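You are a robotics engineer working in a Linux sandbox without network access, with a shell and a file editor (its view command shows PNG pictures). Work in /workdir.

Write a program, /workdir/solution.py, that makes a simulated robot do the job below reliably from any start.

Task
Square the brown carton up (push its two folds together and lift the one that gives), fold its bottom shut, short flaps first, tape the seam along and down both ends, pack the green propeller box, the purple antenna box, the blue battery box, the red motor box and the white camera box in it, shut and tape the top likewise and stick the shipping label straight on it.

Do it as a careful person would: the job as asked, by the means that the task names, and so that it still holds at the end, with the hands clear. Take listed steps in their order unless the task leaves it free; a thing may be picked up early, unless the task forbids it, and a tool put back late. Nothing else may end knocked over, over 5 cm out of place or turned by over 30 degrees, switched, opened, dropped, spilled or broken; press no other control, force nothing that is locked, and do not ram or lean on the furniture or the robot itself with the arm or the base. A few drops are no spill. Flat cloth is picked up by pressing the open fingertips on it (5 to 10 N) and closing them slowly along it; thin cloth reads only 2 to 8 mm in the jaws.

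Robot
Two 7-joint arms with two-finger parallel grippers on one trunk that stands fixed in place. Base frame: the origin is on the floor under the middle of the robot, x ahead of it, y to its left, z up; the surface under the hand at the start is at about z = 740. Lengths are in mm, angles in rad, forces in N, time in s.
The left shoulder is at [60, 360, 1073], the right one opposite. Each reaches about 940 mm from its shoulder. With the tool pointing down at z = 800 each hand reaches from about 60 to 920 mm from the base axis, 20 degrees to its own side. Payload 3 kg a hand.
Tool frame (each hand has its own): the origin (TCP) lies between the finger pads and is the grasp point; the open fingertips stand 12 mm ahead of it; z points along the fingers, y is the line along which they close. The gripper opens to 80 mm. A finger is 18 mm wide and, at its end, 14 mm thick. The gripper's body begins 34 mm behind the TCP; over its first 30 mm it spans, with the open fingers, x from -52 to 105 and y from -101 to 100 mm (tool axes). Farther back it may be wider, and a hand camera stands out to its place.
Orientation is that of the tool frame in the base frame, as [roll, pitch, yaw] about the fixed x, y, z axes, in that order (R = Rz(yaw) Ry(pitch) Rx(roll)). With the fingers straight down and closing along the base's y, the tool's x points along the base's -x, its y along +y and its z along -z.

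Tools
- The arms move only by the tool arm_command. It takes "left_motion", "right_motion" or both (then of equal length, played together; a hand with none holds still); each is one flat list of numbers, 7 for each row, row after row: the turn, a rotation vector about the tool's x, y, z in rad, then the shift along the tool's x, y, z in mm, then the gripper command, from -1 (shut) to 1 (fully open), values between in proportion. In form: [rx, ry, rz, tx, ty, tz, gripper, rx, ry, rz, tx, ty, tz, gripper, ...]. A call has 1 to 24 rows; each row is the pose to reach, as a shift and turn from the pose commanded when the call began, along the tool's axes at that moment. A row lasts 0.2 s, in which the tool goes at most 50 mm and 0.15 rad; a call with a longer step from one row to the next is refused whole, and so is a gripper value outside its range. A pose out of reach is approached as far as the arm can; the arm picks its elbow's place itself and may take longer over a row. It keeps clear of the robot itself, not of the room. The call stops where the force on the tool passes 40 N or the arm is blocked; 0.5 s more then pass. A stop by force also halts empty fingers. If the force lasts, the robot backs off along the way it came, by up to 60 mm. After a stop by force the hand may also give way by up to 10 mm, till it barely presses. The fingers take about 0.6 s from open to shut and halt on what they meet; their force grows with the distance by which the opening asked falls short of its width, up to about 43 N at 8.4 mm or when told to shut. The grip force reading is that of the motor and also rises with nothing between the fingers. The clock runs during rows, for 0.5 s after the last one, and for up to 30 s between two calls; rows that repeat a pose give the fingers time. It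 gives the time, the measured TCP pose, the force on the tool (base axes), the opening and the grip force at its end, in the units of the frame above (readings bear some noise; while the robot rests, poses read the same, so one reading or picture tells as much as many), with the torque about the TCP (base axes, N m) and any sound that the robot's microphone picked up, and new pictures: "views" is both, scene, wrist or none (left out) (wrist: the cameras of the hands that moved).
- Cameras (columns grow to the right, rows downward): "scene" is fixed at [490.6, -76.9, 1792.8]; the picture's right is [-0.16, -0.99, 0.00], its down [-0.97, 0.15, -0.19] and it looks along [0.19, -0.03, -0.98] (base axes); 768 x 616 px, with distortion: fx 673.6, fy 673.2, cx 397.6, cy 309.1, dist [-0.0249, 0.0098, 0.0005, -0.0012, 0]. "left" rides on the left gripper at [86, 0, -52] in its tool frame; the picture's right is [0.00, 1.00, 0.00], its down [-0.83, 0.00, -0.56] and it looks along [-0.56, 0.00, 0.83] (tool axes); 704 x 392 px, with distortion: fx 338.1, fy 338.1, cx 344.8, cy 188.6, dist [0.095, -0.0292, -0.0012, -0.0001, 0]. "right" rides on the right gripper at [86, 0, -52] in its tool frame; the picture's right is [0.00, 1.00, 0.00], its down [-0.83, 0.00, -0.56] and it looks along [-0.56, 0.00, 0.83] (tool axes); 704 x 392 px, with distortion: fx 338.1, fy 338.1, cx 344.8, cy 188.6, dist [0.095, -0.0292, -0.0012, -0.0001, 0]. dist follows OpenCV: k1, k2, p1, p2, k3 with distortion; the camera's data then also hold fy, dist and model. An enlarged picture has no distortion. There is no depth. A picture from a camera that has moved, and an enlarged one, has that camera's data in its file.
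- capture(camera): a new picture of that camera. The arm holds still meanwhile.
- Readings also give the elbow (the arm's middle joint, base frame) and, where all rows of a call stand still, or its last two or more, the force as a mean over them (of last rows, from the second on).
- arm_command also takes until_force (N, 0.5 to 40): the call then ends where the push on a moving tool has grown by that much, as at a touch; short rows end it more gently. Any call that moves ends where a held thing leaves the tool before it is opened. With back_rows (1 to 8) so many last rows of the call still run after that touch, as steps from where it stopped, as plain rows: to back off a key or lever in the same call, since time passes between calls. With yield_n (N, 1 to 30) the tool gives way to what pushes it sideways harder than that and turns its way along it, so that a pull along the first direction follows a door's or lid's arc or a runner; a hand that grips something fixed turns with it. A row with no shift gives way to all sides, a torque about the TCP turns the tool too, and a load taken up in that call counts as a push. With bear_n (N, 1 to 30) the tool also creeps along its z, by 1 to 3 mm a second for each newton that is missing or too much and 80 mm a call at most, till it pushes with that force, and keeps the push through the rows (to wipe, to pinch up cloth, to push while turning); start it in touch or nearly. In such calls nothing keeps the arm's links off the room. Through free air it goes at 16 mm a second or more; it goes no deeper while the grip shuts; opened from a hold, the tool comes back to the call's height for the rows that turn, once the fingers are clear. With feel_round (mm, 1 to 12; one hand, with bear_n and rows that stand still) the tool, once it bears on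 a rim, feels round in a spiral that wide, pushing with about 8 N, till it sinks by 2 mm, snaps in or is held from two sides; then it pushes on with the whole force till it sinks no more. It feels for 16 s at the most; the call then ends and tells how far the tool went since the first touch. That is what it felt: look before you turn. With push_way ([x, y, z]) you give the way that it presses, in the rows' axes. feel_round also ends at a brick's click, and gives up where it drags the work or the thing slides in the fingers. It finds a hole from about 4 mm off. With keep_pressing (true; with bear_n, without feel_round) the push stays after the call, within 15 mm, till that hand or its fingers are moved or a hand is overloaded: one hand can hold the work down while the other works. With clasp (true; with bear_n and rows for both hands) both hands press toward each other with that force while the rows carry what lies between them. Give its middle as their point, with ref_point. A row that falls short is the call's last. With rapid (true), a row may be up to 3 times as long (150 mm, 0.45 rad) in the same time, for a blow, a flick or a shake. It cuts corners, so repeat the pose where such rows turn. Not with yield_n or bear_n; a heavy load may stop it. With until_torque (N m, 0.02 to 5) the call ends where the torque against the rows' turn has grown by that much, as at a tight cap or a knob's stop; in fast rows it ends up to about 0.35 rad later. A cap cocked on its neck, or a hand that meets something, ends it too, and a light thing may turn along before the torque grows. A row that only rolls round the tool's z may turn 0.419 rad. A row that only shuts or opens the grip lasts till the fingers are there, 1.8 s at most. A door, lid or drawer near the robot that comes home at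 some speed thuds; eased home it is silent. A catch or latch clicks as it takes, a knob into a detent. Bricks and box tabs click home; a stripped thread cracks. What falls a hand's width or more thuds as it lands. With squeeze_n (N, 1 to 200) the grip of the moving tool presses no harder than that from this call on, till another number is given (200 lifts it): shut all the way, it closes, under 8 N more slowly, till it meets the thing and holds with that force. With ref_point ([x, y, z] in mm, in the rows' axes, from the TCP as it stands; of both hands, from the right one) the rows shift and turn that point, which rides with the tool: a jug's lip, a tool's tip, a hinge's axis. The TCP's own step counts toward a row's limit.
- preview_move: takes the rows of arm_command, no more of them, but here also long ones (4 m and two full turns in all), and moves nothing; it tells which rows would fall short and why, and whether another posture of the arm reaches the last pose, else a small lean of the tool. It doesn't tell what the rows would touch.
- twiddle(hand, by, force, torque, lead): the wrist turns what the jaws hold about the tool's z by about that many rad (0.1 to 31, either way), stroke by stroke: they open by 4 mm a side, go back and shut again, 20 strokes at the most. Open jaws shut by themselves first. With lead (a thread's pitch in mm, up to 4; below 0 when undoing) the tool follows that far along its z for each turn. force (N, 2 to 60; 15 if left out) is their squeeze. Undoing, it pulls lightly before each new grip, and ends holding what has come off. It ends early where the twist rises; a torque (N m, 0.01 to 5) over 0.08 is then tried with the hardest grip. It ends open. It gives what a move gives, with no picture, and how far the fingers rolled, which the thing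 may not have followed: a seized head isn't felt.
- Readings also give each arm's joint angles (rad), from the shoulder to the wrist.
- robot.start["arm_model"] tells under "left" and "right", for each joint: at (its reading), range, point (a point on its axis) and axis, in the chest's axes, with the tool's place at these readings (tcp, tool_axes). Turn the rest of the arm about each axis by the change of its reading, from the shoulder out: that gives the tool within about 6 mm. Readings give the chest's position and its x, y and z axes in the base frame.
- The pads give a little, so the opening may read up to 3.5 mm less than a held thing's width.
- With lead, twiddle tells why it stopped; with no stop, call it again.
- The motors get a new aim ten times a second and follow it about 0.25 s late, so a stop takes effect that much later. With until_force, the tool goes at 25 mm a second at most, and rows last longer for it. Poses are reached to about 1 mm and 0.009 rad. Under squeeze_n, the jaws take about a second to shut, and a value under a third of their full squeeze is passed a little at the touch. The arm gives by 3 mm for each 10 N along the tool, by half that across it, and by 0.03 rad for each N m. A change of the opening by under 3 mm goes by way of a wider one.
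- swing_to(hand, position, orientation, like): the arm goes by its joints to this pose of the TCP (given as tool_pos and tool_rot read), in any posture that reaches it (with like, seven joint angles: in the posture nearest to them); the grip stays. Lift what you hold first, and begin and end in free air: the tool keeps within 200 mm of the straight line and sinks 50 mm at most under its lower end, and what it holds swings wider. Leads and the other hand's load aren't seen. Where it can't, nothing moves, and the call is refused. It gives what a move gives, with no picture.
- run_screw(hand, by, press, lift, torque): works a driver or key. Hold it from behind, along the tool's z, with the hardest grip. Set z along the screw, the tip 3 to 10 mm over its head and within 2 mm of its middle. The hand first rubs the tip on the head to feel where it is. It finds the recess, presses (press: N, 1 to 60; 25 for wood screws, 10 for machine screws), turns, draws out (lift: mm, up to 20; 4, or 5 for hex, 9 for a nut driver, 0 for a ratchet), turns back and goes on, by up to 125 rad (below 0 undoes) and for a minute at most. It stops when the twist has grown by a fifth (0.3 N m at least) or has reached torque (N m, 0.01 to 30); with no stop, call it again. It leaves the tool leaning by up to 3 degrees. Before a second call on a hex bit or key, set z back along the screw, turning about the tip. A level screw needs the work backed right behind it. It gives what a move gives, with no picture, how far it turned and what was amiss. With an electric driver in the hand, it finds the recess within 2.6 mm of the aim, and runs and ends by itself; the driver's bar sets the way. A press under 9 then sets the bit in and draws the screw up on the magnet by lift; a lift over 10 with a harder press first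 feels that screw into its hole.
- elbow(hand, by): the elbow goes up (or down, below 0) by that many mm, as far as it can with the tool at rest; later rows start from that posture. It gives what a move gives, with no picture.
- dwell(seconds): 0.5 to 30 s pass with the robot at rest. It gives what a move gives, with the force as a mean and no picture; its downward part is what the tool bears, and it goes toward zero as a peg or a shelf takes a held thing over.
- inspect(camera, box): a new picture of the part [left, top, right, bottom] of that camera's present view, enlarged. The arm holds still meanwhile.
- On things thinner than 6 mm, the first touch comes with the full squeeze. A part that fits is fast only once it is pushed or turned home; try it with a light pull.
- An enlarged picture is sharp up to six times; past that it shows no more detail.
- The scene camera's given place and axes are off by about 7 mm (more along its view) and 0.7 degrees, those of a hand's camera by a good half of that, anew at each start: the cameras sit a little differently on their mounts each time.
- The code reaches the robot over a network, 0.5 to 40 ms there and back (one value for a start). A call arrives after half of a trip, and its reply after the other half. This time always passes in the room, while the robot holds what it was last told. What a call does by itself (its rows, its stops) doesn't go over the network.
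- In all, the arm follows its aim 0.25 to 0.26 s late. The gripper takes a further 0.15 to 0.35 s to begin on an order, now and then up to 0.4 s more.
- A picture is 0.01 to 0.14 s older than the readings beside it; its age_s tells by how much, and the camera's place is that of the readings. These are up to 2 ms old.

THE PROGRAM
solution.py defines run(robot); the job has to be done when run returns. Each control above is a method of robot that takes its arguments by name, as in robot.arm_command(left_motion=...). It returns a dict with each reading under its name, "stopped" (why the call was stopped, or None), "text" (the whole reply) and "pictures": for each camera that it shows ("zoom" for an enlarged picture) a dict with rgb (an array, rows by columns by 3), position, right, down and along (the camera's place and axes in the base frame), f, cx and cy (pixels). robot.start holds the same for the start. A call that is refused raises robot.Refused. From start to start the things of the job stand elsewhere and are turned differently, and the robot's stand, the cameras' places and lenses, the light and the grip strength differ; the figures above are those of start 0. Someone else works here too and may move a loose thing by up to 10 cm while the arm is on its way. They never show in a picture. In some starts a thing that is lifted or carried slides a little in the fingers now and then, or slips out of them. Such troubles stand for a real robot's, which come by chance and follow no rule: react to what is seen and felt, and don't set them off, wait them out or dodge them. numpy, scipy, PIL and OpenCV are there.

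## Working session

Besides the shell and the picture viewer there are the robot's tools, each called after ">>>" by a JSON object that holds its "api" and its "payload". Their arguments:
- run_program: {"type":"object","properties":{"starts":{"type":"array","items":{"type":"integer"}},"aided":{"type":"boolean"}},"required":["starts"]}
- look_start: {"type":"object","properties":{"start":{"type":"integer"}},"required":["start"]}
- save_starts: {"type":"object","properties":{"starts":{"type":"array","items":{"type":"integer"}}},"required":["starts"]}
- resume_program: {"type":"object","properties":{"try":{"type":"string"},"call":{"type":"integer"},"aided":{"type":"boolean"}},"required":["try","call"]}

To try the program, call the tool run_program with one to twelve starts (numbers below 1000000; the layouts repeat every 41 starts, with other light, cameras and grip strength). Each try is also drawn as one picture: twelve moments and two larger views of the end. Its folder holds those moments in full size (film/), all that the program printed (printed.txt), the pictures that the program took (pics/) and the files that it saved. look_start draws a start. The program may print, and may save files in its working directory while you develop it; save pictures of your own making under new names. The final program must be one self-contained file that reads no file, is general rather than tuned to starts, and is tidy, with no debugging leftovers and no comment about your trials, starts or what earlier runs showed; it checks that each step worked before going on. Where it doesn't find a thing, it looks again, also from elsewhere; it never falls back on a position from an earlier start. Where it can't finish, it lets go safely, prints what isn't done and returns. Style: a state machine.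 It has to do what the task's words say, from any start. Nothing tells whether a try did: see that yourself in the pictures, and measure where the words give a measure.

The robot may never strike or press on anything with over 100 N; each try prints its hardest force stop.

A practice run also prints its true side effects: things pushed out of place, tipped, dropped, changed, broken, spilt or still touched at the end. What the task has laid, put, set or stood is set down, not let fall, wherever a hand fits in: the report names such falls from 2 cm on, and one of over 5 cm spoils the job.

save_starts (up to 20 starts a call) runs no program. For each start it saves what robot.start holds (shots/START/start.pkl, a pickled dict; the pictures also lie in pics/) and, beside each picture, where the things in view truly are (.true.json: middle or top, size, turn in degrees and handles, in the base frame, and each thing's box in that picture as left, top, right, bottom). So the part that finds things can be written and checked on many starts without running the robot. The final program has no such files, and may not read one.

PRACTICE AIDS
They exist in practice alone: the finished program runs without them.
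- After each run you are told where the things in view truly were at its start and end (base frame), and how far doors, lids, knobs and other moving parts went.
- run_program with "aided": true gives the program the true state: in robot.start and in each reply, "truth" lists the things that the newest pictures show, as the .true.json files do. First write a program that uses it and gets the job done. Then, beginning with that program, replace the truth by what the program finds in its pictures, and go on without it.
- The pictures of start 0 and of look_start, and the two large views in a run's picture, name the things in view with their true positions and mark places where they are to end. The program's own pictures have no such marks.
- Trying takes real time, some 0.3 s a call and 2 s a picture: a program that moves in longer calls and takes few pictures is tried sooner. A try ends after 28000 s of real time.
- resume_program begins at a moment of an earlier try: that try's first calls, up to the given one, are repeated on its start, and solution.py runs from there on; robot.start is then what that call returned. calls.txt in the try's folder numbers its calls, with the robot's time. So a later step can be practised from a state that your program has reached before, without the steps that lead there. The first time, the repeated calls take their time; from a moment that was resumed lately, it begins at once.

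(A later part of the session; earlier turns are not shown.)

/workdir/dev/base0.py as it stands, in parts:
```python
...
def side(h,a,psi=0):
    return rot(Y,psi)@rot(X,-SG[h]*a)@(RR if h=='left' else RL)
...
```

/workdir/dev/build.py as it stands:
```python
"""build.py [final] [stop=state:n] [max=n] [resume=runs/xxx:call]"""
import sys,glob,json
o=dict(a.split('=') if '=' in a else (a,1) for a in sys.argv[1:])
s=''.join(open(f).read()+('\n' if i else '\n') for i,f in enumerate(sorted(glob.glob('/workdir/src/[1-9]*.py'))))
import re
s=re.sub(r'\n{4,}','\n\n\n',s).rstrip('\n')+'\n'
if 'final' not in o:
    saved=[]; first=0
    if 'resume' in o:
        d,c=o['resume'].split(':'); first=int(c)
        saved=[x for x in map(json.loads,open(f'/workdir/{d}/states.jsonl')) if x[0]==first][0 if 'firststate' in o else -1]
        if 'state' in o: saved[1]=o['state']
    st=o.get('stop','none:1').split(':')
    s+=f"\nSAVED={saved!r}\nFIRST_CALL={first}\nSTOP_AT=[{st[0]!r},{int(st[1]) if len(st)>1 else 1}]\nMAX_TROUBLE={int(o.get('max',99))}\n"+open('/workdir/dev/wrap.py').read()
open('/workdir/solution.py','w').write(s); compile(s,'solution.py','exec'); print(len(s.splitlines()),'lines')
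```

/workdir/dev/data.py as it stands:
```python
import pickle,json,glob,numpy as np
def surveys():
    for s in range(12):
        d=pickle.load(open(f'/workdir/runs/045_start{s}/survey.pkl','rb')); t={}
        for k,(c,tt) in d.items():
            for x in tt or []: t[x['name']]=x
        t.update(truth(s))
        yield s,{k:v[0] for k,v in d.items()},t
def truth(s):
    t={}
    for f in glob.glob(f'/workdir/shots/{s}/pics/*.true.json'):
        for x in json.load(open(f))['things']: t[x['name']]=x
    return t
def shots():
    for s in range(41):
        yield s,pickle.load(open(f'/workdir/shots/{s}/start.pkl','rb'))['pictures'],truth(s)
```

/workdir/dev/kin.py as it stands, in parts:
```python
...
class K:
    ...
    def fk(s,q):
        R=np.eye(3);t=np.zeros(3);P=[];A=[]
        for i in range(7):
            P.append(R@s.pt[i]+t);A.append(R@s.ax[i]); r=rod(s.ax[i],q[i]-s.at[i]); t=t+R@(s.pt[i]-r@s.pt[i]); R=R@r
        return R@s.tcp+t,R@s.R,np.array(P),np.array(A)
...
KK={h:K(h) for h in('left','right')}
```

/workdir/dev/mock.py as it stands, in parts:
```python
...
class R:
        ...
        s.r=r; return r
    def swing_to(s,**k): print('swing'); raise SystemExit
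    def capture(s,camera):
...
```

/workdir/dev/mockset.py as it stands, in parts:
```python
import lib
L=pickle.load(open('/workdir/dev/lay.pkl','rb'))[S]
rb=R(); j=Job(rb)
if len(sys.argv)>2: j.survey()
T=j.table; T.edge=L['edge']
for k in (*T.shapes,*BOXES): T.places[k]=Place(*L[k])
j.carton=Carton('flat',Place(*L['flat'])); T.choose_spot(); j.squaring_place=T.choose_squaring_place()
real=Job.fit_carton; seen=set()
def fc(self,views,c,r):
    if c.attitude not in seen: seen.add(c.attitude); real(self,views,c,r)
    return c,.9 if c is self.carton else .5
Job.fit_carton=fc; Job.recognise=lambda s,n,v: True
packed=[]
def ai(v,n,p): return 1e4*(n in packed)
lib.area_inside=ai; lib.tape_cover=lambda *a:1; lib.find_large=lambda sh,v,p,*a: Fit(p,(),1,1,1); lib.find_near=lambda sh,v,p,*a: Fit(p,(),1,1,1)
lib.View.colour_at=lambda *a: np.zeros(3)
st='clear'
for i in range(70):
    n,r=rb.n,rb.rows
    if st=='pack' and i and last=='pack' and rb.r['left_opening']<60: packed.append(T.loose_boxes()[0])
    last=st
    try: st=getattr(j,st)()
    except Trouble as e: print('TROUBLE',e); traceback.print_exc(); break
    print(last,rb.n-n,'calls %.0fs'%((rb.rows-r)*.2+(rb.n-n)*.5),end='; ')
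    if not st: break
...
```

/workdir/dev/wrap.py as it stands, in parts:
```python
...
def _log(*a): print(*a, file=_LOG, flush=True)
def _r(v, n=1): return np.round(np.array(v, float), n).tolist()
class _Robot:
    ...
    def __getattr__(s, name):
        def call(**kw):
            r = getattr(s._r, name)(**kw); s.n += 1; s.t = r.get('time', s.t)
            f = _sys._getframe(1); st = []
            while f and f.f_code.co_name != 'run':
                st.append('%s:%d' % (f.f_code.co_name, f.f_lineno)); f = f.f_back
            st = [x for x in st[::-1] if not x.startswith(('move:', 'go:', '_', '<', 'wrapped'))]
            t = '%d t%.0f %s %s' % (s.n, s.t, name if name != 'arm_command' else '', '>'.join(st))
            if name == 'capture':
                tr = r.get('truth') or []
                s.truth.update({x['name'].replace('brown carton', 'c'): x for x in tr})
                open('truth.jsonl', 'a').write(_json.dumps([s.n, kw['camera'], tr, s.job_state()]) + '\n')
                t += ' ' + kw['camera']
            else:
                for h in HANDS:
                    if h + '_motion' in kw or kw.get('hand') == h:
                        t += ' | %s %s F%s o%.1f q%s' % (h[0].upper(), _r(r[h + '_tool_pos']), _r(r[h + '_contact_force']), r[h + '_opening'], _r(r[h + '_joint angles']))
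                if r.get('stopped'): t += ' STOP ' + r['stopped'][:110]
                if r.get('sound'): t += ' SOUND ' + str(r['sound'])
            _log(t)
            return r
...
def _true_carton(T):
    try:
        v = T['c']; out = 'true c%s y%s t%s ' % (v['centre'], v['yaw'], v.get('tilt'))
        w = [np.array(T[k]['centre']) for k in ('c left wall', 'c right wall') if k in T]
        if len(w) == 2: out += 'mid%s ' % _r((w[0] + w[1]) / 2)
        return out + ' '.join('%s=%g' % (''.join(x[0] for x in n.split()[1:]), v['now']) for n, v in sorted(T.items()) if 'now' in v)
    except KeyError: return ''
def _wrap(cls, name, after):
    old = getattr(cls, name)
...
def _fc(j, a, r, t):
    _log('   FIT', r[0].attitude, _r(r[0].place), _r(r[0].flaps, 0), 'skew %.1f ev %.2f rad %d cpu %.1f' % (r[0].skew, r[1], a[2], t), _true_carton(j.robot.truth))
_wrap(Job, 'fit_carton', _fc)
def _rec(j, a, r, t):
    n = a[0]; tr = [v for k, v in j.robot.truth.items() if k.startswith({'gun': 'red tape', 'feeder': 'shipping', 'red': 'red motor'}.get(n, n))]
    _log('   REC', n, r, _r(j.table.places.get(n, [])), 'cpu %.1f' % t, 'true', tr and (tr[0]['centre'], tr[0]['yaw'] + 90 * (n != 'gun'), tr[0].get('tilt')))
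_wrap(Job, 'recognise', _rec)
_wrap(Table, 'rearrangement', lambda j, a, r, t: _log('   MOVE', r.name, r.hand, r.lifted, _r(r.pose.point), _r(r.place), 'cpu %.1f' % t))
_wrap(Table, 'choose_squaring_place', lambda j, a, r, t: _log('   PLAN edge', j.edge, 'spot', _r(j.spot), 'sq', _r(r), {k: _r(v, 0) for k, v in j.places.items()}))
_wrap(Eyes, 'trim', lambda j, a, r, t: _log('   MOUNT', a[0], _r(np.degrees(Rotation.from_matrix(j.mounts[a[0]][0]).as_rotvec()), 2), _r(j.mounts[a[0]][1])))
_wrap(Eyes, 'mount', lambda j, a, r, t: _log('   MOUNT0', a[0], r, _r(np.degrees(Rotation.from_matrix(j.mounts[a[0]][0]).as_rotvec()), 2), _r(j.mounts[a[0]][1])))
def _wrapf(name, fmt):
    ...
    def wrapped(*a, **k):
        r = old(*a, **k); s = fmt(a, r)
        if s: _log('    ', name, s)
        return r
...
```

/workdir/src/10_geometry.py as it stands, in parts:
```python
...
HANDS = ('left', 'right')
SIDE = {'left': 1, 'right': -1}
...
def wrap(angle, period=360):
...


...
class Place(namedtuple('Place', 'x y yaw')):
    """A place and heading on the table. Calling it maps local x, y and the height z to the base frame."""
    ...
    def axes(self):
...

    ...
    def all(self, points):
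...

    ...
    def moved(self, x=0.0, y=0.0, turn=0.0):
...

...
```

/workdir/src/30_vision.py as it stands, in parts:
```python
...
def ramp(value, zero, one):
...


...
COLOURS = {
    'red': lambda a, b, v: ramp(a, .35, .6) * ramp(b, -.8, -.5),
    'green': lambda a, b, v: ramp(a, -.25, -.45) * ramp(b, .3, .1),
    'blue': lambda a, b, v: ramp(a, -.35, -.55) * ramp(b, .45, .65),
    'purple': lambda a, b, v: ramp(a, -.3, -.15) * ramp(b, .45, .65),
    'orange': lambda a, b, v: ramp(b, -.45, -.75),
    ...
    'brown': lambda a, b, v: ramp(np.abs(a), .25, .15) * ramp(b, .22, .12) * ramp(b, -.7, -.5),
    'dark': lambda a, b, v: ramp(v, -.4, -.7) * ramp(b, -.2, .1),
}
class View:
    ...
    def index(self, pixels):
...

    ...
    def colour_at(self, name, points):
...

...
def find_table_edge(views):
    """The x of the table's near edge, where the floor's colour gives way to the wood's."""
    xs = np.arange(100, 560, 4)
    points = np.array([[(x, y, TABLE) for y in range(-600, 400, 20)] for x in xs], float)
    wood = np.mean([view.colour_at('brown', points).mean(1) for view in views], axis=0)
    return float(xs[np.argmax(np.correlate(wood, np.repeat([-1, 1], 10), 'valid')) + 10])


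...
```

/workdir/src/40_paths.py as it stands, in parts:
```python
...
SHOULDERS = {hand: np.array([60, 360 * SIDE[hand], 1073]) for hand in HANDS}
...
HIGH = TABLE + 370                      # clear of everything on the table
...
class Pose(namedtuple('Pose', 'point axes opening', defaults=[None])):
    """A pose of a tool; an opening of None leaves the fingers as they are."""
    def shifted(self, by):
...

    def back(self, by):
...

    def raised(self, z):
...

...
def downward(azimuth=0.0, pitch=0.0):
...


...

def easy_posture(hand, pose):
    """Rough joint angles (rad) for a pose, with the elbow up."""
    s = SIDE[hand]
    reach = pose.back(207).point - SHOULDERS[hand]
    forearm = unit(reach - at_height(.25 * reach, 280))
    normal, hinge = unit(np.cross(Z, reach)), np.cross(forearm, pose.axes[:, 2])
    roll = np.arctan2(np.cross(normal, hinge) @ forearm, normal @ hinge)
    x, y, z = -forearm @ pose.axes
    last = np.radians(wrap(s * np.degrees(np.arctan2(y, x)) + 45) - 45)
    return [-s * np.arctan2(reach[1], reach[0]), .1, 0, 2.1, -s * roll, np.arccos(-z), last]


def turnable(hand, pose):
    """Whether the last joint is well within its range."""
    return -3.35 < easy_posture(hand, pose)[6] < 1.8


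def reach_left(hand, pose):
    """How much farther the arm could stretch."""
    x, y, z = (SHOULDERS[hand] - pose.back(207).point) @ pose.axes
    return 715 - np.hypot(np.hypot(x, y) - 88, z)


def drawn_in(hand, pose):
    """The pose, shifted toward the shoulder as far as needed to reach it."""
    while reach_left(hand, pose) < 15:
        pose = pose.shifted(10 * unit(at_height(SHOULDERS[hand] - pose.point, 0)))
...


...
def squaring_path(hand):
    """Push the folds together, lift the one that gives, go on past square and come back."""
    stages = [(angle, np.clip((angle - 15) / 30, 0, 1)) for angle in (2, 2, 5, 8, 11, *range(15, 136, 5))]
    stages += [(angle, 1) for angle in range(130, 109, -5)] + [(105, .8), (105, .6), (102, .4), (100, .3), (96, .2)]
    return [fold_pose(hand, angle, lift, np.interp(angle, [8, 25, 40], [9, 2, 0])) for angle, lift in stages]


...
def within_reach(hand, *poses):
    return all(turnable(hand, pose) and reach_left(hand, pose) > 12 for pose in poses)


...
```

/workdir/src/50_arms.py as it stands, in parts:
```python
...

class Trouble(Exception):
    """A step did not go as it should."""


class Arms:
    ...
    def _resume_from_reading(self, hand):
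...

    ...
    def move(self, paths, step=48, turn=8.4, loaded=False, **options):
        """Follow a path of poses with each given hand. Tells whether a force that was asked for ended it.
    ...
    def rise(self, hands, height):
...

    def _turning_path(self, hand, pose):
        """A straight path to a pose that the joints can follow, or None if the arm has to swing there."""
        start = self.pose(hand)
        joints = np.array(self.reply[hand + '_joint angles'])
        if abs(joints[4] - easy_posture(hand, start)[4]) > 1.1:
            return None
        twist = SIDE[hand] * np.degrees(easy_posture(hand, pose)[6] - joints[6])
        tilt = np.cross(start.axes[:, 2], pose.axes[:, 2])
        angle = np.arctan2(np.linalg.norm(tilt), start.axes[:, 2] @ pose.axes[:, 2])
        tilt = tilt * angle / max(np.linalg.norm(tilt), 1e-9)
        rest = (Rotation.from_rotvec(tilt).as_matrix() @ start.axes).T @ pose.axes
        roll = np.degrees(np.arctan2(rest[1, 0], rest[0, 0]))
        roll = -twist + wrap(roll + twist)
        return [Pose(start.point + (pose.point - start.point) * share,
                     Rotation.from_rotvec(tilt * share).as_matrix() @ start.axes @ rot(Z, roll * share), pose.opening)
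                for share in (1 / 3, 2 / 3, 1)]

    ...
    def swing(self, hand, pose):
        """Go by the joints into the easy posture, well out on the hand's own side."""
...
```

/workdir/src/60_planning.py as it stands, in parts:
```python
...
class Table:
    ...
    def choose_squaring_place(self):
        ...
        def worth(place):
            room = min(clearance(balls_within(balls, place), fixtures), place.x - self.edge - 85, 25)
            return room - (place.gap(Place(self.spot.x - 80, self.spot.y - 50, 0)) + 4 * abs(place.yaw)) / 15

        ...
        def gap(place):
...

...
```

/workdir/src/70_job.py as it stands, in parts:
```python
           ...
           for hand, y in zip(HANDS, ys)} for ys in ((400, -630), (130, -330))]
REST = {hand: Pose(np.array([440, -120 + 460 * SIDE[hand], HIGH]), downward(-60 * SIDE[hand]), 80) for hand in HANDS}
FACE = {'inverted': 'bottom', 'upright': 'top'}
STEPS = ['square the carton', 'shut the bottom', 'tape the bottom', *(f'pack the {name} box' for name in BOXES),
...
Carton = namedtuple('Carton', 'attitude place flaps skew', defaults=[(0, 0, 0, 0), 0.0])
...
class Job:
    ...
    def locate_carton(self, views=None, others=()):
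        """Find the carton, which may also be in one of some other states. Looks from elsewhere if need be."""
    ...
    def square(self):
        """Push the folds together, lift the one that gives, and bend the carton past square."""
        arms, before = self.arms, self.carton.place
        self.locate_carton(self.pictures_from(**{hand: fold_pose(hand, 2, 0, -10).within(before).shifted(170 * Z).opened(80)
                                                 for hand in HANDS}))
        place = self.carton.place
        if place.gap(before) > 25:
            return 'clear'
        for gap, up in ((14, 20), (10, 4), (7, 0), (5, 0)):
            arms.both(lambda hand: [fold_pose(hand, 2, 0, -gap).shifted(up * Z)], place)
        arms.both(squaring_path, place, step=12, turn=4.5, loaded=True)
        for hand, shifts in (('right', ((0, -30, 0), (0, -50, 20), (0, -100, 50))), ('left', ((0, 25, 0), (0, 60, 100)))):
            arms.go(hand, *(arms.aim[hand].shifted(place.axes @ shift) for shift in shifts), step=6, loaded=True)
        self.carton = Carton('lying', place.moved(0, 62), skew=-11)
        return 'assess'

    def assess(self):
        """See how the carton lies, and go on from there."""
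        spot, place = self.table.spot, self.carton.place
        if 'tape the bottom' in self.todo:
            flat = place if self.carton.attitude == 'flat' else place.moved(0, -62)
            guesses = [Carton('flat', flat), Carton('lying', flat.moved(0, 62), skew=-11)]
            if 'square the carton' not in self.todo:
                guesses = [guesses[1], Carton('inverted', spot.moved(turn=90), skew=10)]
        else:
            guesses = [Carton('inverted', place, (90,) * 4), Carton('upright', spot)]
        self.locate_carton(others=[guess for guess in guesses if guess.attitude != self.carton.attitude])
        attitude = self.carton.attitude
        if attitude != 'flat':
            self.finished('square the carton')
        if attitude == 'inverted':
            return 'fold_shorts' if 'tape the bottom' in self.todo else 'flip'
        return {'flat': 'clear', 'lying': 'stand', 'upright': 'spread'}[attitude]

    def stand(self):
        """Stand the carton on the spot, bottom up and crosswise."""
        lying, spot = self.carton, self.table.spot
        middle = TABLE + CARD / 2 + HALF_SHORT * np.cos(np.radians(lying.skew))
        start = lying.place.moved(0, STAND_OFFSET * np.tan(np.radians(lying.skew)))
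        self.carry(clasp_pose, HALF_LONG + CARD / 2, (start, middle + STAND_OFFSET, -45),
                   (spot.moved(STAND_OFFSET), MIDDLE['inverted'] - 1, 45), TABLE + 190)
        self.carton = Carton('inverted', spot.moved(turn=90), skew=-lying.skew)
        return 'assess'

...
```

View /tmp/m.png

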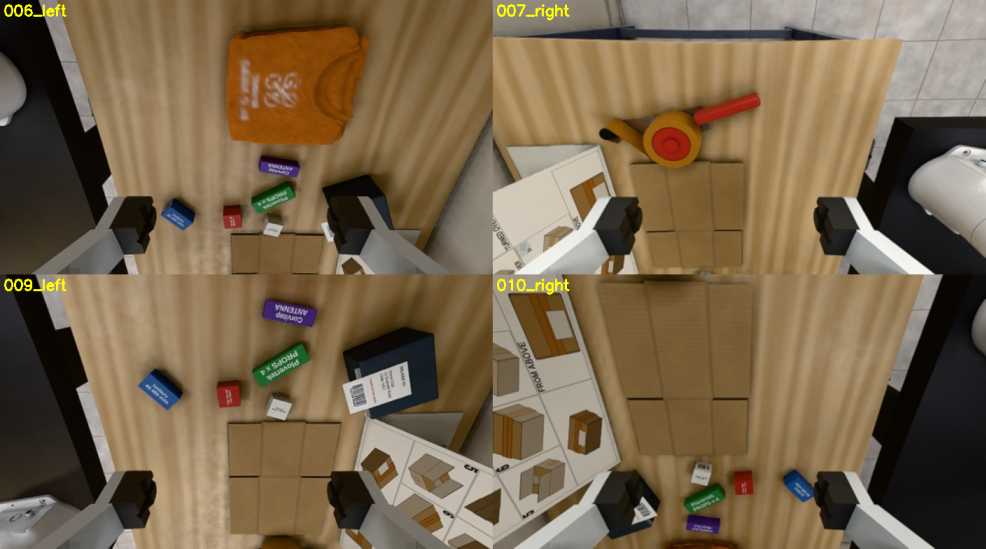

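```bash
cd /workdir; python - <<'E'
def sub(p,a,b,cnt=1):
    s=open('src/'+p).read(); assert s.count(a)>=1,(p,a); open('src/'+p,'w').write(s.replace(a,b) if cnt==0 else s.replace(a,b,cnt))
def between(p,a,b,new):
    s=open('src/'+p).read(); i=s.index(a); j=s.index(b,i); open('src/'+p,'w').write(s[:i]+new+s[j:])
open('dev/ed.py','w').write('''def sub(p,a,b,cnt=1):
    import glob; p=glob.glob('/workdir/src/'+p+'*')[0] if not p.startswith('dev') else '/workdir/'+p
    s=open(p).read(); assert s.count(a)==cnt or (cnt==0 and a in s),(p,a,s.count(a)); open(p,'w').write(s.replace(a,b))
def between(p,a,b,new):
    import glob; p=glob.glob('/workdir/src/'+p+'*')[0] if not p.startswith('dev') else '/workdir/'+p
    s=open(p).read(); assert s.count(a)==1,(a,s.count(a)); i=s.index(a); j=s.index(b,i+1) if b else len(s); open(p,'w').write(s[:i]+new+s[j:])
''')
exec(open('dev/ed.py').read())
sub('30',"""    'dark': lambda""","""    'wood': lambda a, b, v: COLOURS['brown'](a, b, v) * ramp(v, -1.1, -.7),
    'dark': lambda""")
sub('30',"view.colour_at('brown', points).mean(1) for","view.colour_at('wood', points).mean(1) for")
between('40','def easy_posture','def reach_left','''def easy_posture(hand, pose):
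    """The joint angles (rad) that reach a pose with the elbow about on top, and how strained they are."""
    s, z = SIDE[hand], pose.axes[:, 2]
    last = np.linspace(-3.35, 1.8, 52)
    out = -np.outer(np.cos(last), pose.axes[:, 0]) - s * np.outer(np.sin(last), pose.axes[:, 1])
    hinge = np.outer(np.cos(last), pose.axes[:, 1]) - s * np.outer(np.sin(last), pose.axes[:, 0])
    wrist = pose.back(207).point - 88 * out - SHOULDERS[hand]
    span, level = np.linalg.norm(wrist, axis=1), np.hypot(wrist[:, 0], wrist[:, 1])
    dip = np.arccos(np.minimum((span ** 2 + 47600) / (786 * span), 1)) + .21 - np.arcsin(wrist[:, 2] / span)
    ahead = wrist * [1, 1, 0] / level[:, None]
    forearm = ahead * np.cos(dip)[:, None] - np.outer(np.sin(dip), Z)
    over = ahead * np.sin(dip)[:, None] + np.outer(np.cos(dip), Z)
    roll = -s * np.arctan2((hinge * over).sum(1), ahead[:, 0] * hinge[:, 1] - ahead[:, 1] * hinge[:, 0])
    bend = np.arctan2((forearm * out).sum(1), forearm @ z)
    strain = np.abs((forearm * hinge).sum(1)) + np.maximum(np.abs(roll) - 2.3, 0) + np.maximum(-.15 - bend, 0)
    strain += np.maximum(240 - span, 0) / 100 + np.maximum(span - 712, 0) / 20
    k = np.argmin(strain + .08 * np.abs(roll))
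    return np.array([-s * np.arctan2(wrist[k, 1], wrist[k, 0]), .1, 0, 2.1, roll[k], bend[k], last[k]]), strain[k]


def wrist_turn(hand, joints):
    """The turn from the forearm to the tool."""
    return Rotation.from_euler('ZYZ', joints[4:] * [-SIDE[hand], 1, -SIDE[hand]])


''')
sub('40',"all(turnable(hand, pose) and reach_left(hand, pose) > 12 for pose in poses)","all(reach_left(hand, pose) > 12 and easy_posture(hand, pose)[1] < .15 for pose in poses)")
between('50','    def _turning_path','    def swing','''    def joints(self, hand):
        return np.array(self.reply[hand + '_joint angles'])

    def _turning_path(self, hand, pose):
        """A straight path to a pose, along which the wrist's joints turn evenly."""
        start, first, last = self.pose(hand), self.joints(hand), easy_posture(hand, pose)[0]
        forearms = [Rotation.from_matrix(p.axes) * wrist_turn(hand, q).inv() for p, q in ((start, first), (pose, last))]
        sway = (forearms[0].inv() * forearms[1]).as_rotvec()
        path = []
        for share in np.arange(1, 6) / 5:
            turn = forearms[0] * Rotation.from_rotvec(sway * share) * wrist_turn(hand, first + (last - first) * share)
            path.append(Pose(start.point + (pose.point - start.point) * share, turn.as_matrix(), pose.opening))
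        return path

    def _awkward(self, hand):
        """Whether the arm is in a posture from which it may not follow: shoulder wound up or wrist turned over."""
        joints, easy = self.joints(hand), easy_posture(hand, self.pose(hand))[0]
        return abs(joints[2]) > 2.2 or joints[5] < -.2 and abs(joints[4] - easy[4]) > 1.2

    def travel(self, poses, height=HIGH):
        """Bring hands to poses by way of a safe height."""
        for last_try in (False, True):
            self.rise(poses, height)
            for hand in poses:
                if self._awkward(hand):
                    self.swing(hand)
            self.move({hand: self._turning_path(hand, drawn_in(hand, pose.raised(height))) + [pose]
                       for hand, pose in poses.items()})
            if last_try or all(self.joints(hand)[5] > -.2 or not self._awkward(hand) for hand in poses):
                break

''')
E
cat > /tmp/a.py <<'E'
exec(open('/workdir/dev/lib.py').read())
import re,importlib.util
ns={}; exec(open('/workdir/dev/kin.py').read(),ns); KK=ns['KK']
for run in ('047_start21','047_start3','047_start10'):
    r=[]
    for l in open(f'/workdir/runs/{run}/log.txt'):
        for h,q in re.findall(r'\| ([LR]) .*?q(\[[^]]*\])',l):
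            h={'L':'left','R':'right'}[h]; q=np.array(eval(q)); p,A,_,_=KK[h].fk(q); e,st=easy_posture(h,Pose(p,A))
            F=(Rotation.from_matrix(A)*wrist_turn(h,q).inv()).as_matrix()
            r.append([*(e-q)[4:],st,q[5],F[:,2]@KK[h].fk(q)[3][4]])
    r=np.array(r); print(np.percentile(np.abs(r),[50,80,95,100],axis=0))
t=time.time()
for i in range(1000): easy_posture(h,Pose(p,A))
print(time.time()-t)
E
python /tmp/a.py
```

```text
[[0.12 0.01 0.1  0.01 0.7  1.  ]
 [0.47 0.14 0.32 0.03 1.1  1.  ]
 [1.01 0.43 0.75 0.05 1.4  1.  ]
 [1.3  0.81 0.94 0.19 2.1  1.  ]]
[[0.09 0.01 0.09 0.02 0.8  1.  ]
 [0.21 0.08 0.17 0.03 1.1  1.  ]
 [0.44 0.35 0.33 0.04 1.4  1.  ]
 [0.58 0.47 0.43 0.06 2.2  1.  ]]
[[0.3  0.04 0.23 0.02 0.8  1.  ]
 [0.98 0.38 0.62 0.04 1.1  1.  ]
 [1.82 1.51 1.03 0.05 1.3  1.  ]
 [2.44 1.61 1.34 0.1  1.4  1.  ]]
0.24062418937683105
```

```bash
cd /workdir; python - <<'E'
exec(open('dev/ed.py').read())
between('50','    def swing',None,'''    def swing(self, hand):
        """Go by the joints into the easy posture, well out on the hand's own side."""
        aside = REST[hand].shifted(50 * Z)
        self.reply = self.robot.swing_to(
            hand=hand, position=[float(n) for n in aside.point],
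            orientation=[float(n) for n in Rotation.from_matrix(aside.axes).as_euler('xyz')],
            like=[float(n) for n in easy_posture(hand, aside)[0]])
        self._resume_from_reading(hand)
        if self.reply['stopped']:
            raise Trouble(self.reply['stopped'])
''')
sub('70',"""REST = {hand: Pose(np.array([440, -120 + 460 * SIDE[hand], HIGH]), downward(-60 * SIDE[hand]), 80) for hand in HANDS}
""","")
sub('50',"""

class Trouble""","""
REST = {hand: Pose(np.array([500, -120 + 460 * SIDE[hand], HIGH]), downward(-60 * SIDE[hand]), 80) for hand in HANDS}


class Trouble""")
sub('40',"*range(15, 136, 5))]","*range(15, 136, 5), *[135] * 5)]")
sub('70',"self.carton = Carton('lying', place.moved(0, 62), skew=-11)","self.carton = Carton('lying', place.moved(0, 46), skew=-16)")
between('70',"        if 'tape the bottom' in self.todo:\n            flat","        attitude = self.carton.attitude\n        if attitude != 'flat'","""        if 'square the carton' in self.todo:
            flat = place if self.carton.attitude == 'flat' else place.moved(0, -46)
            guesses = [Carton('flat', flat)] + [Carton('lying', flat.moved(0, 46), skew=skew) for skew in (-8, -25, -34)]
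        elif 'tape the bottom' in self.todo:
            guesses = [Carton('lying', self.squaring_place.moved(0, 46), skew=-8), Carton('inverted', spot.moved(turn=90))]
        else:
            guesses = [Carton('inverted', place, (90,) * 4), Carton('upright', spot)]
        self.locate_carton(others=guesses)
""")
sub('70',"Carton('inverted', spot.moved(turn=90), skew=-lying.skew)","Carton('inverted', spot.moved(turn=90), skew=3)")
sub('60',"place.gap(Place(self.spot.x - 80, self.spot.y - 50, 0))","place.gap(Place(max(self.spot.x - 60, 480), self.spot.y - 50, 0))")
# compact logs
sub('dev/wrap.py',"_r(r[h + '_joint angles']))","_r(r[h + '_joint angles'], 2))")
sub('dev/wrap.py',"for n, v in sorted(T.items()) if 'now' in v)","for n, v in sorted(T.items()) if 'now' in v and abs(v['now']) > 3)")
sub('dev/wrap.py',"""    _log('   FIT', r[0].attitude, _r(r[0].place), _r(r[0].flaps, 0), 'skew %.1f ev %.2f rad %d cpu %.1f' % (r[0].skew, r[1], a[2], t), _true_carton(j.robot.truth))
_wrap(Job, 'fit_carton', _fc)""","""    _log('     fit', r[0].attitude, _r(r[0].place), _r(r[0].flaps, 0), 'skew %.1f ev %.2f rad %d cpu %.1f' % (r[0].skew, r[1], a[2], t)); j._ev = max(getattr(j, '_ev', 0), r[1])
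_wrap(Job, 'fit_carton', _fc)
def _lc(j, a, r, t):
    c = j.carton; _log('   FIT', c.attitude[:3], _r(c.place), *([] if c.attitude == 'flat' else [[int(x) for x in c.flaps], 'sk%.0f' % c.skew]), 'ev %.2f cpu %.0f' % (j._ev, t), _true_carton(j.robot.truth)); j._ev = 0
_wrap(Job, 'locate_carton', _lc)""")
sub('dev/wrap.py',"""v = T['c']; out = 'true c%s y%s t%s ' % (v['centre'], v['yaw'], v.get('tilt'))""","""v = T['c']; out = 'true y%.0f t%s ' % (v['yaw'], v.get('tilt'))""")
sub('dev/wrap.py',"out += 'mid%s ' % _r((w[0] + w[1]) / 2)","out += 'mid%s ' % _r((w[0] + w[1])[:2] / 2)")
sub('dev/wrap.py',"{k: _r(v, 0) for k, v in j.places.items()}","{k: _r(j.places[k], 0) for k in ('board', 'shirts')}")
sub('dev/wrap.py',"""    _log('   REC', n, r, _r(j.table.places.get(n, [])), 'cpu %.1f' % t, 'true', tr and (tr[0]['centre'], tr[0]['yaw'] + 90 * (n != 'gun'), tr[0].get('tilt')))""",
"""    p = j.table.places.get(n); e = [999]
    if r and tr: e = [*(p.xy - tr[0]['centre'][:2]), wrap(p.yaw - tr[0]['yaw'], 90)]
    _log('     rec' if max(np.abs(e)) < 4 else '   REC', n, r, _r(p or []), 'err', _r(e), 'cpu %.1f' % t, 'true', tr and (tr[0]['centre'], tr[0]['yaw'] + 90 * (n != 'gun'), tr[0].get('tilt')))""")
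sub('dev/wrap.py',"_log('   MOUNT',","_log('     MOUNT',")
sub('dev/wrap.py',"_log('   MOUNT0',","_log('     MOUNT0' if r else '   MOUNT0',")
sub('dev/wrap.py',"if s: _log('    ', name, s)","if s: _log('    ' if name == 'sure' else '  ', name, s)")
E
cat > dev/s.sh <<'E'
#!/bin/bash
# s.sh run [from call] : summary
for r in $1; do echo "== $r"; awk -v a=${2:-0} '{ if ($1 ~ /^[0-9]+$/) n=$1; if (n>=a) print }' runs/$r/log.txt | grep -v '^    \|^  File\|^Traceback' | awk '$1 !~ /^[0-9]+$/ || $3=="swing_to" || (/STOP/ && !/as was asked/) || /SOUND/' | sed -E 's/, /,/g; s/ q\[[^]]*\]//g; s/\.0([],])/\1/g; s/^STATE ([a-z_]+) call ([0-9]+) t/@\1 \2 t/; s/^ +//' | cut -c1-200 | awk '/^@/ {printf "%s; ",$0; next} {print}'; echo; done
E
chmod +x dev/s.sh; export OMP_NUM_THREADS=1; python dev/mock.py 21 2>&1 | tail -3 | cut -c1-300; python dev/build.py max=2; (python dev/p1.py > /tmp/p1.txt 2>&1 &)
```

```text
    return np.array(self.reply[hand + '_joint angles'])
           ~~~~~~~~^^^^^^^^^^^^^^^^^^^^^^^^^^^^^^^^^^^^
ValueError: setting an array element with a sequence. The requested array has an inhomogeneous shape after 1 dimensions. The detected shape was (2,) + inhomogeneous part.
2150 lines
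```

>>> {"api": "run_program", "payload": {"starts": [21,3,10,17], "aided": true}}

```text
start 21: the program ran to its end; ended at 302 s after 173 calls; force stops 3, the hardest at 54 N; side effects: order back bottom is still touched; order front bottom is still touched; picture: runs/048_start21/film.png
truly, at the start (base frame, mm): brown carton middle [638.0, -160.0, 742.0], turned -90.0 degrees; green propeller box middle [617.0, 77.0, 752.0], turned 122.0 degrees; brown carton inside top [593.0, -160.0, 818.0], turned -90.0 degrees; purple antenna box middle [625.0, 169.0, 753.0], turned 80.0 degrees; blue battery box middle [382.0, 27.0, 756.0], turned -137.0 degrees; red motor box middle [518.0, 18.0, 757.0], turned -85.0 degrees; white camera box middle [620.0, -10.0, 756.0], turned -17.0 degrees; shipping label middle [775.0, 52.0, 815.0], turned -67.0 degrees; brown carton back wall middle [639.0, -310.0, 751.0], turned to 178.0 degrees (shut 90.0, open 0.0); brown carton back bottom flap middle [550.0, -310.0, 751.0], turned to 0.0 degrees (shut 90.0, open 0.0); brown carton back top flap middle [728.0, -309.0, 751.0], turned to 0.0 degrees (shut 90.0, open 0.0); folded orange t-shirt middle [635.0, 353.0, 792.0], turned -90.0 degrees; brown carton front bottom flap middle [549.0, -160.0, 742.0], turned to 0.0 degrees (shut 90.0, open 0.0); brown carton left wall middle [638.0, -130.0, 748.0], turned to 2.0 degrees (shut 90.0, open 0.0); red tape gun middle [625.0, -505.0, 769.0], turned 19.0 degrees; brown carton left bottom flap middle [553.0, -130.0, 748.0], turned to 0.0 degrees (shut 90.0, open 0.0)
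truly, at the end (base frame, mm): brown carton middle [477.0, -141.0, 866.0], turned -160.0 degrees; green propeller box middle [617.0, 77.0, 752.0], turned 122.0 degrees; brown carton inside top [504.0, -213.0, 911.0], turned -160.0 degrees; purple antenna box middle [625.0, 169.0, 753.0], turned 80.0 degrees; blue battery box middle [331.0, 76.0, 756.0], turned -135.0 degrees; red motor box middle [505.0, 100.0, 757.0], turned -45.0 degrees; white camera box middle [434.0, 152.0, 756.0], turned -45.0 degrees; shipping label middle [775.0, 52.0, 815.0], turned -67.0 degrees; brown carton front bottom flap middle [483.0, -155.0, 952.0], turned to 23.2 degrees (shut 90.0, open 0.0); brown carton back bottom flap middle [526.0, -271.0, 952.0], turned to 22.3 degrees (shut 90.0, open 0.0); brown carton left bottom flap middle [569.0, -189.0, 918.0], turned to 82.8 degrees (shut 90.0, open 0.0); brown carton left wall middle [604.0, -175.0, 866.0], turned to 90.0 degrees (shut 90.0, open 0.0); brown carton back wall middle [531.0, -285.0, 866.0], turned to 90.0 degrees (shut 90.0, open 0.0); brown carton right bottom flap middle [440.0, -237.0, 915.0], turned to 87.5 degrees (shut 90.0, open 0.0); brown carton left top flap middle [604.0, -175.0, 782.0], turned to 0.0 degrees (shut 90.0, open 0.0); brown carton front top flap middle [477.0, -140.0, 778.0], turned to -0.9 degrees (shut 90.0, open 0.0)
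truly, parts that move: brown carton back wall turns from 90 (shut) to 0 (open) degrees: 178 at the start, 75.9 to 178 on the way, 90 at the end; brown carton back bottom flap turns from 90 (shut) to 0 (open) degrees: 0 at the start, -0.5 to 22.3 on the way, 22.3 at the end; brown carton back top flap turns from 90 (shut) to 0 (open) degrees: 0 at the start, 0 to 1.5 on the way, 1.5 at the end; brown carton front bottom flap turns from 90 (shut) to 0 (open) degrees: 0 at the start, 0 to 23.2 on the way, 23.2 at the end; brown carton left wall turns from 90 (shut) to 0 (open) degrees: 2 at the start, 2 to 104.1 on the way, 90 at the end; brown carton left bottom flap turns from 90 (shut) to 0 (open) degrees: 0 at the start, 0 to 112 on the way, 82.8 at the end; brown carton right bottom flap turns from 90 (shut) to 0 (open) degrees: -0 at the start, -0 to 112.3 on the way, 87.5 at the end; brown carton right wall turns from 90 (shut) to 0 (open) degrees: 2 at the start, 2 to 104.1 on the way, 88.4 at the end
square: stopped in row 1 (left hand): the force on the tool passed its limit at 40 N (the readings are from after the stop); the commanded pose is now the measured one
fold_longs: stopped in row 9 (left hand): the force on the tool passed its limit at 53 N (the readings are from after the stop); the commanded pose is now the measured one
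dev stop: fold_longs stopped in row 8 (left hand): the force on the tool passed its limit at 54 N (the readings are from after the stop); the commanded pose is now the measured one call 173
end t 302 calls 173

start 3: the program ran to its end; ended at 259 s after 135 calls; force stops 3, the hardest at 55 N; side effects: order back bottom is still touched; order front bottom is still touched; picture: runs/048_start3/film.png
truly, at the start (base frame, mm): brown carton middle [554.0, -208.0, 742.0], turned -163.0 degrees; green propeller box middle [689.0, -13.0, 752.0], turned -123.0 degrees; brown carton inside top [541.0, -166.0, 818.0], turned -163.0 degrees; purple antenna box middle [620.0, 94.0, 753.0], turned -82.0 degrees; blue battery box middle [452.0, -12.0, 756.0], turned 142.0 degrees; red motor box middle [441.0, 89.0, 757.0], turned 71.0 degrees; white camera box middle [520.0, 91.0, 756.0], turned 57.0 degrees; shipping label middle [804.0, 6.0, 815.0], turned -77.0 degrees; folded orange t-shirt middle [635.0, 303.0, 792.0], turned -90.0 degrees; folded orange t-shirt middle [635.0, 298.0, 771.0], turned -89.0 degrees; folded orange t-shirt middle [635.0, 303.0, 750.0], turned -91.0 degrees; brown carton back wall middle [411.0, -252.0, 751.0], turned to 178.0 degrees (shut 90.0, open 0.0); brown carton back bottom flap middle [385.0, -167.0, 751.0], turned to 0.0 degrees (shut 90.0, open 0.0); brown carton back top flap middle [437.0, -337.0, 751.0], turned to 0.0 degrees (shut 90.0, open 0.0); brown carton left wall middle [583.0, -200.0, 748.0], turned to 2.0 degrees (shut 90.0, open 0.0); brown carton front bottom flap middle [528.0, -123.0, 742.0], turned to 0.0 degrees (shut 90.0, open 0.0)
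truly, at the end (base frame, mm): brown carton middle [480.0, -174.0, 866.0], turned -159.0 degrees; green propeller box middle [689.0, -13.0, 752.0], turned -123.0 degrees; brown carton inside top [507.0, -246.0, 911.0], turned -159.0 degrees; purple antenna box middle [620.0, 94.0, 753.0], turned -82.0 degrees; white camera box middle [520.0, 91.0, 756.0], turned 57.0 degrees; shipping label middle [804.0, 6.0, 815.0], turned -77.0 degrees; brown carton front bottom flap middle [484.0, -184.0, 954.0], turned to 16.5 degrees (shut 90.0, open 0.0); brown carton back bottom flap middle [530.0, -307.0, 954.0], turned to 17.9 degrees (shut 90.0, open 0.0); brown carton left bottom flap middle [572.0, -221.0, 919.0], turned to 80.7 degrees (shut 90.0, open 0.0); brown carton left wall middle [607.0, -208.0, 867.0], turned to 89.8 degrees (shut 90.0, open 0.0); brown carton back wall middle [534.0, -318.0, 867.0], turned to 90.2 degrees (shut 90.0, open 0.0); brown carton right bottom flap middle [443.0, -270.0, 915.0], turned to 87.9 degrees (shut 90.0, open 0.0); brown carton left top flap middle [607.0, -208.0, 782.0], turned to 0.0 degrees (shut 90.0, open 0.0); brown carton front top flap middle [480.0, -173.0, 778.0], turned to -0.9 degrees (shut 90.0, open 0.0); brown carton back top flap middle [534.0, -317.0, 778.0], turned to 1.5 degrees (shut 90.0, open 0.0); brown carton right wall middle [407.0, -283.0, 867.0], turned to 89.8 degrees (shut 90.0, open 0.0)
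truly, parts that move: brown carton back wall turns from 90 (shut) to 0 (open) degrees: 178 at the start, 73.1 to 178 on the way, 90.2 at the end; brown carton back bottom flap turns from 90 (shut) to 0 (open) degrees: 0 at the start, -0.2 to 19.2 on the way, 17.9 at the end; brown carton back top flap turns from 90 (shut) to 0 (open) degrees: 0 at the start, 0 to 1.5 on the way, 1.5 at the end; brown carton left wall turns from 90 (shut) to 0 (open) degrees: 2 at the start, 2 to 106.9 on the way, 89.8 at the end; brown carton front bottom flap turns from 90 (shut) to 0 (open) degrees: 0 at the start, 0 to 16.5 on the way, 16.5 at the end; brown carton left top flap turns from 90 (shut) to 0 (open) degrees: 0 at the start, 0 to 0 on the way, 0 at the end; brown carton front top flap turns from 90 (shut) to 0 (open) degrees: 0 at the start, -1.2 to 0.6 on the way, -0.9 at the end; brown carton right top flap turns from 90 (shut) to 0 (open) degrees: -0 at the start, -0 to -0 on the way, -0 at the end
fold_longs: stopped in row 8 (left hand): the force on the tool passed its limit at 55 N (the readings are from after the stop); the commanded pose is now the measured one
fold_longs: stopped in row 7 (left hand): the force on the tool passed its limit at 51 N (the readings are from after the stop); the commanded pose is now the measured one
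dev stop: fold_longs stopped in row 7 (left hand): the force on the tool passed its limit at 49 N (the readings are from after the stop); the commanded pose is now the measured one call 135
end t 259 calls 135

start 10: the program ran to its end; ended at 266 s after 136 calls; force stops 3, the hardest at 51 N; side effects: order back bottom is still touched; order front bottom is still touched; picture: runs/048_start10/film.png
truly, at the start (base frame, mm): brown carton middle [606.0, -146.0, 742.0], turned -83.0 degrees; green propeller box middle [439.0, 158.0, 752.0], turned -68.0 degrees; brown carton inside top [562.0, -151.0, 818.0], turned -83.0 degrees; purple antenna box middle [574.0, 217.0, 753.0], turned 83.0 degrees; blue battery box middle [684.0, 34.0, 756.0], turned 32.0 degrees; red motor box middle [686.0, 132.0, 757.0], turned 99.0 degrees; white camera box middle [535.0, 108.0, 756.0], turned 104.0 degrees; shipping label middle [799.0, 154.0, 815.0], turned -75.0 degrees; folded orange t-shirt middle [685.0, 403.0, 792.0], turned -90.0 degrees; folded orange t-shirt middle [685.0, 398.0, 771.0], turned -89.0 degrees; folded orange t-shirt middle [685.0, 404.0, 750.0], turned -91.0 degrees; brown carton back bottom flap middle [536.0, -305.0, 751.0], turned to 0.0 degrees (shut 90.0, open 0.0); brown carton front bottom flap middle [518.0, -156.0, 742.0], turned to 0.0 degrees (shut 90.0, open 0.0); brown carton left bottom flap middle [519.0, -126.0, 748.0], turned to 0.0 degrees (shut 90.0, open 0.0); label feeder middle [831.0, 163.0, 777.0], turned -75.0 degrees; brown carton right bottom flap middle [543.0, -335.0, 744.0], turned to -0.0 degrees (shut 90.0, open 0.0)
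truly, at the end (base frame, mm): brown carton middle [485.0, -67.0, 867.0], turned -151.0 degrees; brown carton inside top [522.0, -134.0, 911.0], turned -151.0 degrees; purple antenna box middle [574.0, 217.0, 753.0], turned 83.0 degrees; blue battery box middle [684.0, 34.0, 756.0], turned 32.0 degrees; red motor box middle [686.0, 132.0, 757.0], turned 99.0 degrees; white camera box middle [535.0, 108.0, 756.0], turned 104.0 degrees; shipping label middle [799.0, 154.0, 815.0], turned -75.0 degrees; brown carton front bottom flap middle [493.0, -81.0, 952.0], turned to 24.9 degrees (shut 90.0, open 0.0); brown carton left bottom flap middle [582.0, -100.0, 918.0], turned to 83.4 degrees (shut 90.0, open 0.0); brown carton back bottom flap middle [552.0, -187.0, 952.0], turned to 24.5 degrees (shut 90.0, open 0.0); brown carton left wall middle [615.0, -82.0, 866.0], turned to 89.9 degrees (shut 90.0, open 0.0); brown carton back wall middle [560.0, -201.0, 867.0], turned to 90.1 degrees (shut 90.0, open 0.0); brown carton right bottom flap middle [462.0, -168.0, 916.0], turned to 86.7 degrees (shut 90.0, open 0.0); brown carton left top flap middle [615.0, -82.0, 782.0], turned to 0.0 degrees (shut 90.0, open 0.0); brown carton front top flap middle [484.0, -66.0, 778.0], turned to -1.6 degrees (shut 90.0, open 0.0); brown carton back top flap middle [559.0, -200.0, 778.0], turned to 1.6 degrees (shut 90.0, open 0.0)
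truly, parts that move: brown carton back bottom flap turns from 90 (shut) to 0 (open) degrees: 0 at the start, -0.1 to 24.5 on the way, 24.5 at the end; brown carton front bottom flap turns from 90 (shut) to 0 (open) degrees: 0 at the start, 0 to 25.4 on the way, 24.9 at the end; brown carton left bottom flap turns from 90 (shut) to 0 (open) degrees: 0 at the start, 0 to 111 on the way, 83.4 at the end; brown carton right bottom flap turns from 90 (shut) to 0 (open) degrees: -0 at the start, -0 to 113 on the way, 86.7 at the end; brown carton back wall turns from 90 (shut) to 0 (open) degrees: 178 at the start, 74.7 to 178 on the way, 90.1 at the end; brown carton right wall turns from 90 (shut) to 0 (open) degrees: 2 at the start, 2 to 105.3 on the way, 88.5 at the end; brown carton back top flap turns from 90 (shut) to 0 (open) degrees: 0 at the start, 0 to 2.1 on the way, 1.6 at the end; brown carton right top flap turns from 90 (shut) to 0 (open) degrees: -0 at the start, -0 to -0 on the way, -0 at the end
fold_longs: stopped in row 9 (left hand): the force on the tool passed its limit at 51 N (the readings are from after the stop); the commanded pose is now the measured one
fold_longs: stopped in row 8 (left hand): the force on the tool passed its limit at 49 N (the readings are from after the stop); the commanded pose is now the measured one
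dev stop: fold_longs stopped in row 7 (left hand): the force on the tool passed its limit at 50 N (the readings are from after the stop); the commanded pose is now the measured one call 136
end t 266 calls 136

start 17: the program ran to its end; ended at 249 s after 134 calls; force stops 3, the hardest at 52 N; side effects: order back bottom is still touched; order front bottom is still touched; picture: runs/048_start17/film.png
truly, at the start (base frame, mm): brown carton middle [580.0, -109.0, 742.0], turned -110.0 degrees; green propeller box middle [504.0, 88.0, 752.0], turned -18.0 degrees; brown carton inside top [538.0, -93.0, 818.0], turned -110.0 degrees; purple antenna box middle [589.0, 206.0, 753.0], turned -1.0 degrees; blue battery box middle [767.0, 91.0, 756.0], turned -18.0 degrees; red motor box middle [648.0, 109.0, 757.0], turned -122.0 degrees; white camera box middle [525.0, 191.0, 756.0], turned 155.0 degrees; shipping label middle [841.0, 127.0, 815.0], turned -92.0 degrees; brown carton front top flap middle [664.0, -139.0, 742.0], turned to 0.0 degrees (shut 90.0, open 0.0); brown carton left top flap middle [670.0, -110.0, 748.0], turned to 0.0 degrees (shut 90.0, open 0.0); brown carton back top flap middle [612.0, -280.0, 751.0], turned to 0.0 degrees (shut 90.0, open 0.0); folded orange t-shirt middle [685.0, 403.0, 792.0], turned -90.0 degrees; brown carton left wall middle [591.0, -80.0, 748.0], turned to 2.0 degrees (shut 90.0, open 0.0); brown carton back wall middle [528.0, -249.0, 751.0], turned to 178.0 degrees (shut 90.0, open 0.0); folded orange t-shirt middle [685.0, 398.0, 771.0], turned -89.0 degrees; folded orange t-shirt middle [685.0, 404.0, 750.0], turned -91.0 degrees
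truly, at the end (base frame, mm): brown carton middle [476.0, -154.0, 866.0], turned -154.0 degrees; green propeller box middle [412.0, 96.0, 752.0], turned 0.0 degrees; brown carton inside top [510.0, -223.0, 911.0], turned -154.0 degrees; purple antenna box middle [589.0, 206.0, 753.0], turned -1.0 degrees; blue battery box middle [767.0, 91.0, 756.0], turned -18.0 degrees; red motor box middle [648.0, 109.0, 757.0], turned -122.0 degrees; white camera box middle [525.0, 191.0, 756.0], turned 155.0 degrees; shipping label middle [841.0, 127.0, 815.0], turned -92.0 degrees; brown carton front bottom flap middle [480.0, -163.0, 954.0], turned to 14.4 degrees (shut 90.0, open 0.0); brown carton back bottom flap middle [539.0, -283.0, 954.0], turned to 16.2 degrees (shut 90.0, open 0.0); brown carton left bottom flap middle [572.0, -193.0, 920.0], turned to 79.8 degrees (shut 90.0, open 0.0); brown carton left wall middle [606.0, -177.0, 866.0], turned to 89.7 degrees (shut 90.0, open 0.0); brown carton back wall middle [543.0, -293.0, 866.0], turned to 90.3 degrees (shut 90.0, open 0.0); brown carton right bottom flap middle [448.0, -254.0, 915.0], turned to 86.9 degrees (shut 90.0, open 0.0); brown carton left top flap middle [606.0, -177.0, 782.0], turned to 0.0 degrees (shut 90.0, open 0.0); brown carton front top flap middle [476.0, -154.0, 778.0], turned to -0.6 degrees (shut 90.0, open 0.0)
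truly, parts that move: brown carton front top flap turns from 90 (shut) to 0 (open) degrees: 0 at the start, -1.1 to 0.3 on the way, -0.6 at the end; brown carton left top flap turns from 90 (shut) to 0 (open) degrees: 0 at the start, 0 to 0 on the way, 0 at the end; brown carton back top flap turns from 90 (shut) to 0 (open) degrees: 0 at the start, 0 to 1.4 on the way, 1.4 at the end; brown carton left wall turns from 90 (shut) to 0 (open) degrees: 2 at the start, 2 to 105.4 on the way, 89.7 at the end; brown carton back wall turns from 90 (shut) to 0 (open) degrees: 178 at the start, 74.6 to 178 on the way, 90.3 at the end; brown carton right wall turns from 90 (shut) to 0 (open) degrees: 2 at the start, 2 to 105.4 on the way, 87.9 at the end; brown carton right top flap turns from 90 (shut) to 0 (open) degrees: -0 at the start, -0 to -0 on the way, -0 at the end; brown carton back bottom flap turns from 90 (shut) to 0 (open) degrees: 0 at the start, -0.1 to 16.6 on the way, 16.2 at the end
fold_longs: stopped in row 7 (left hand): the force on the tool passed its limit at 50 N (the readings are from after the stop); the commanded pose is now the measured one
fold_longs: stopped in row 7 (left hand): the force on the tool passed its limit at 48 N (the readings are from after the stop); the commanded pose is now the measured one
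dev stop: fold_longs stopped in row 7 (left hand): the force on the tool passed its limit at 52 N (the readings are from after the stop); the commanded pose is now the measured one call 134
end t 249 calls 134
```

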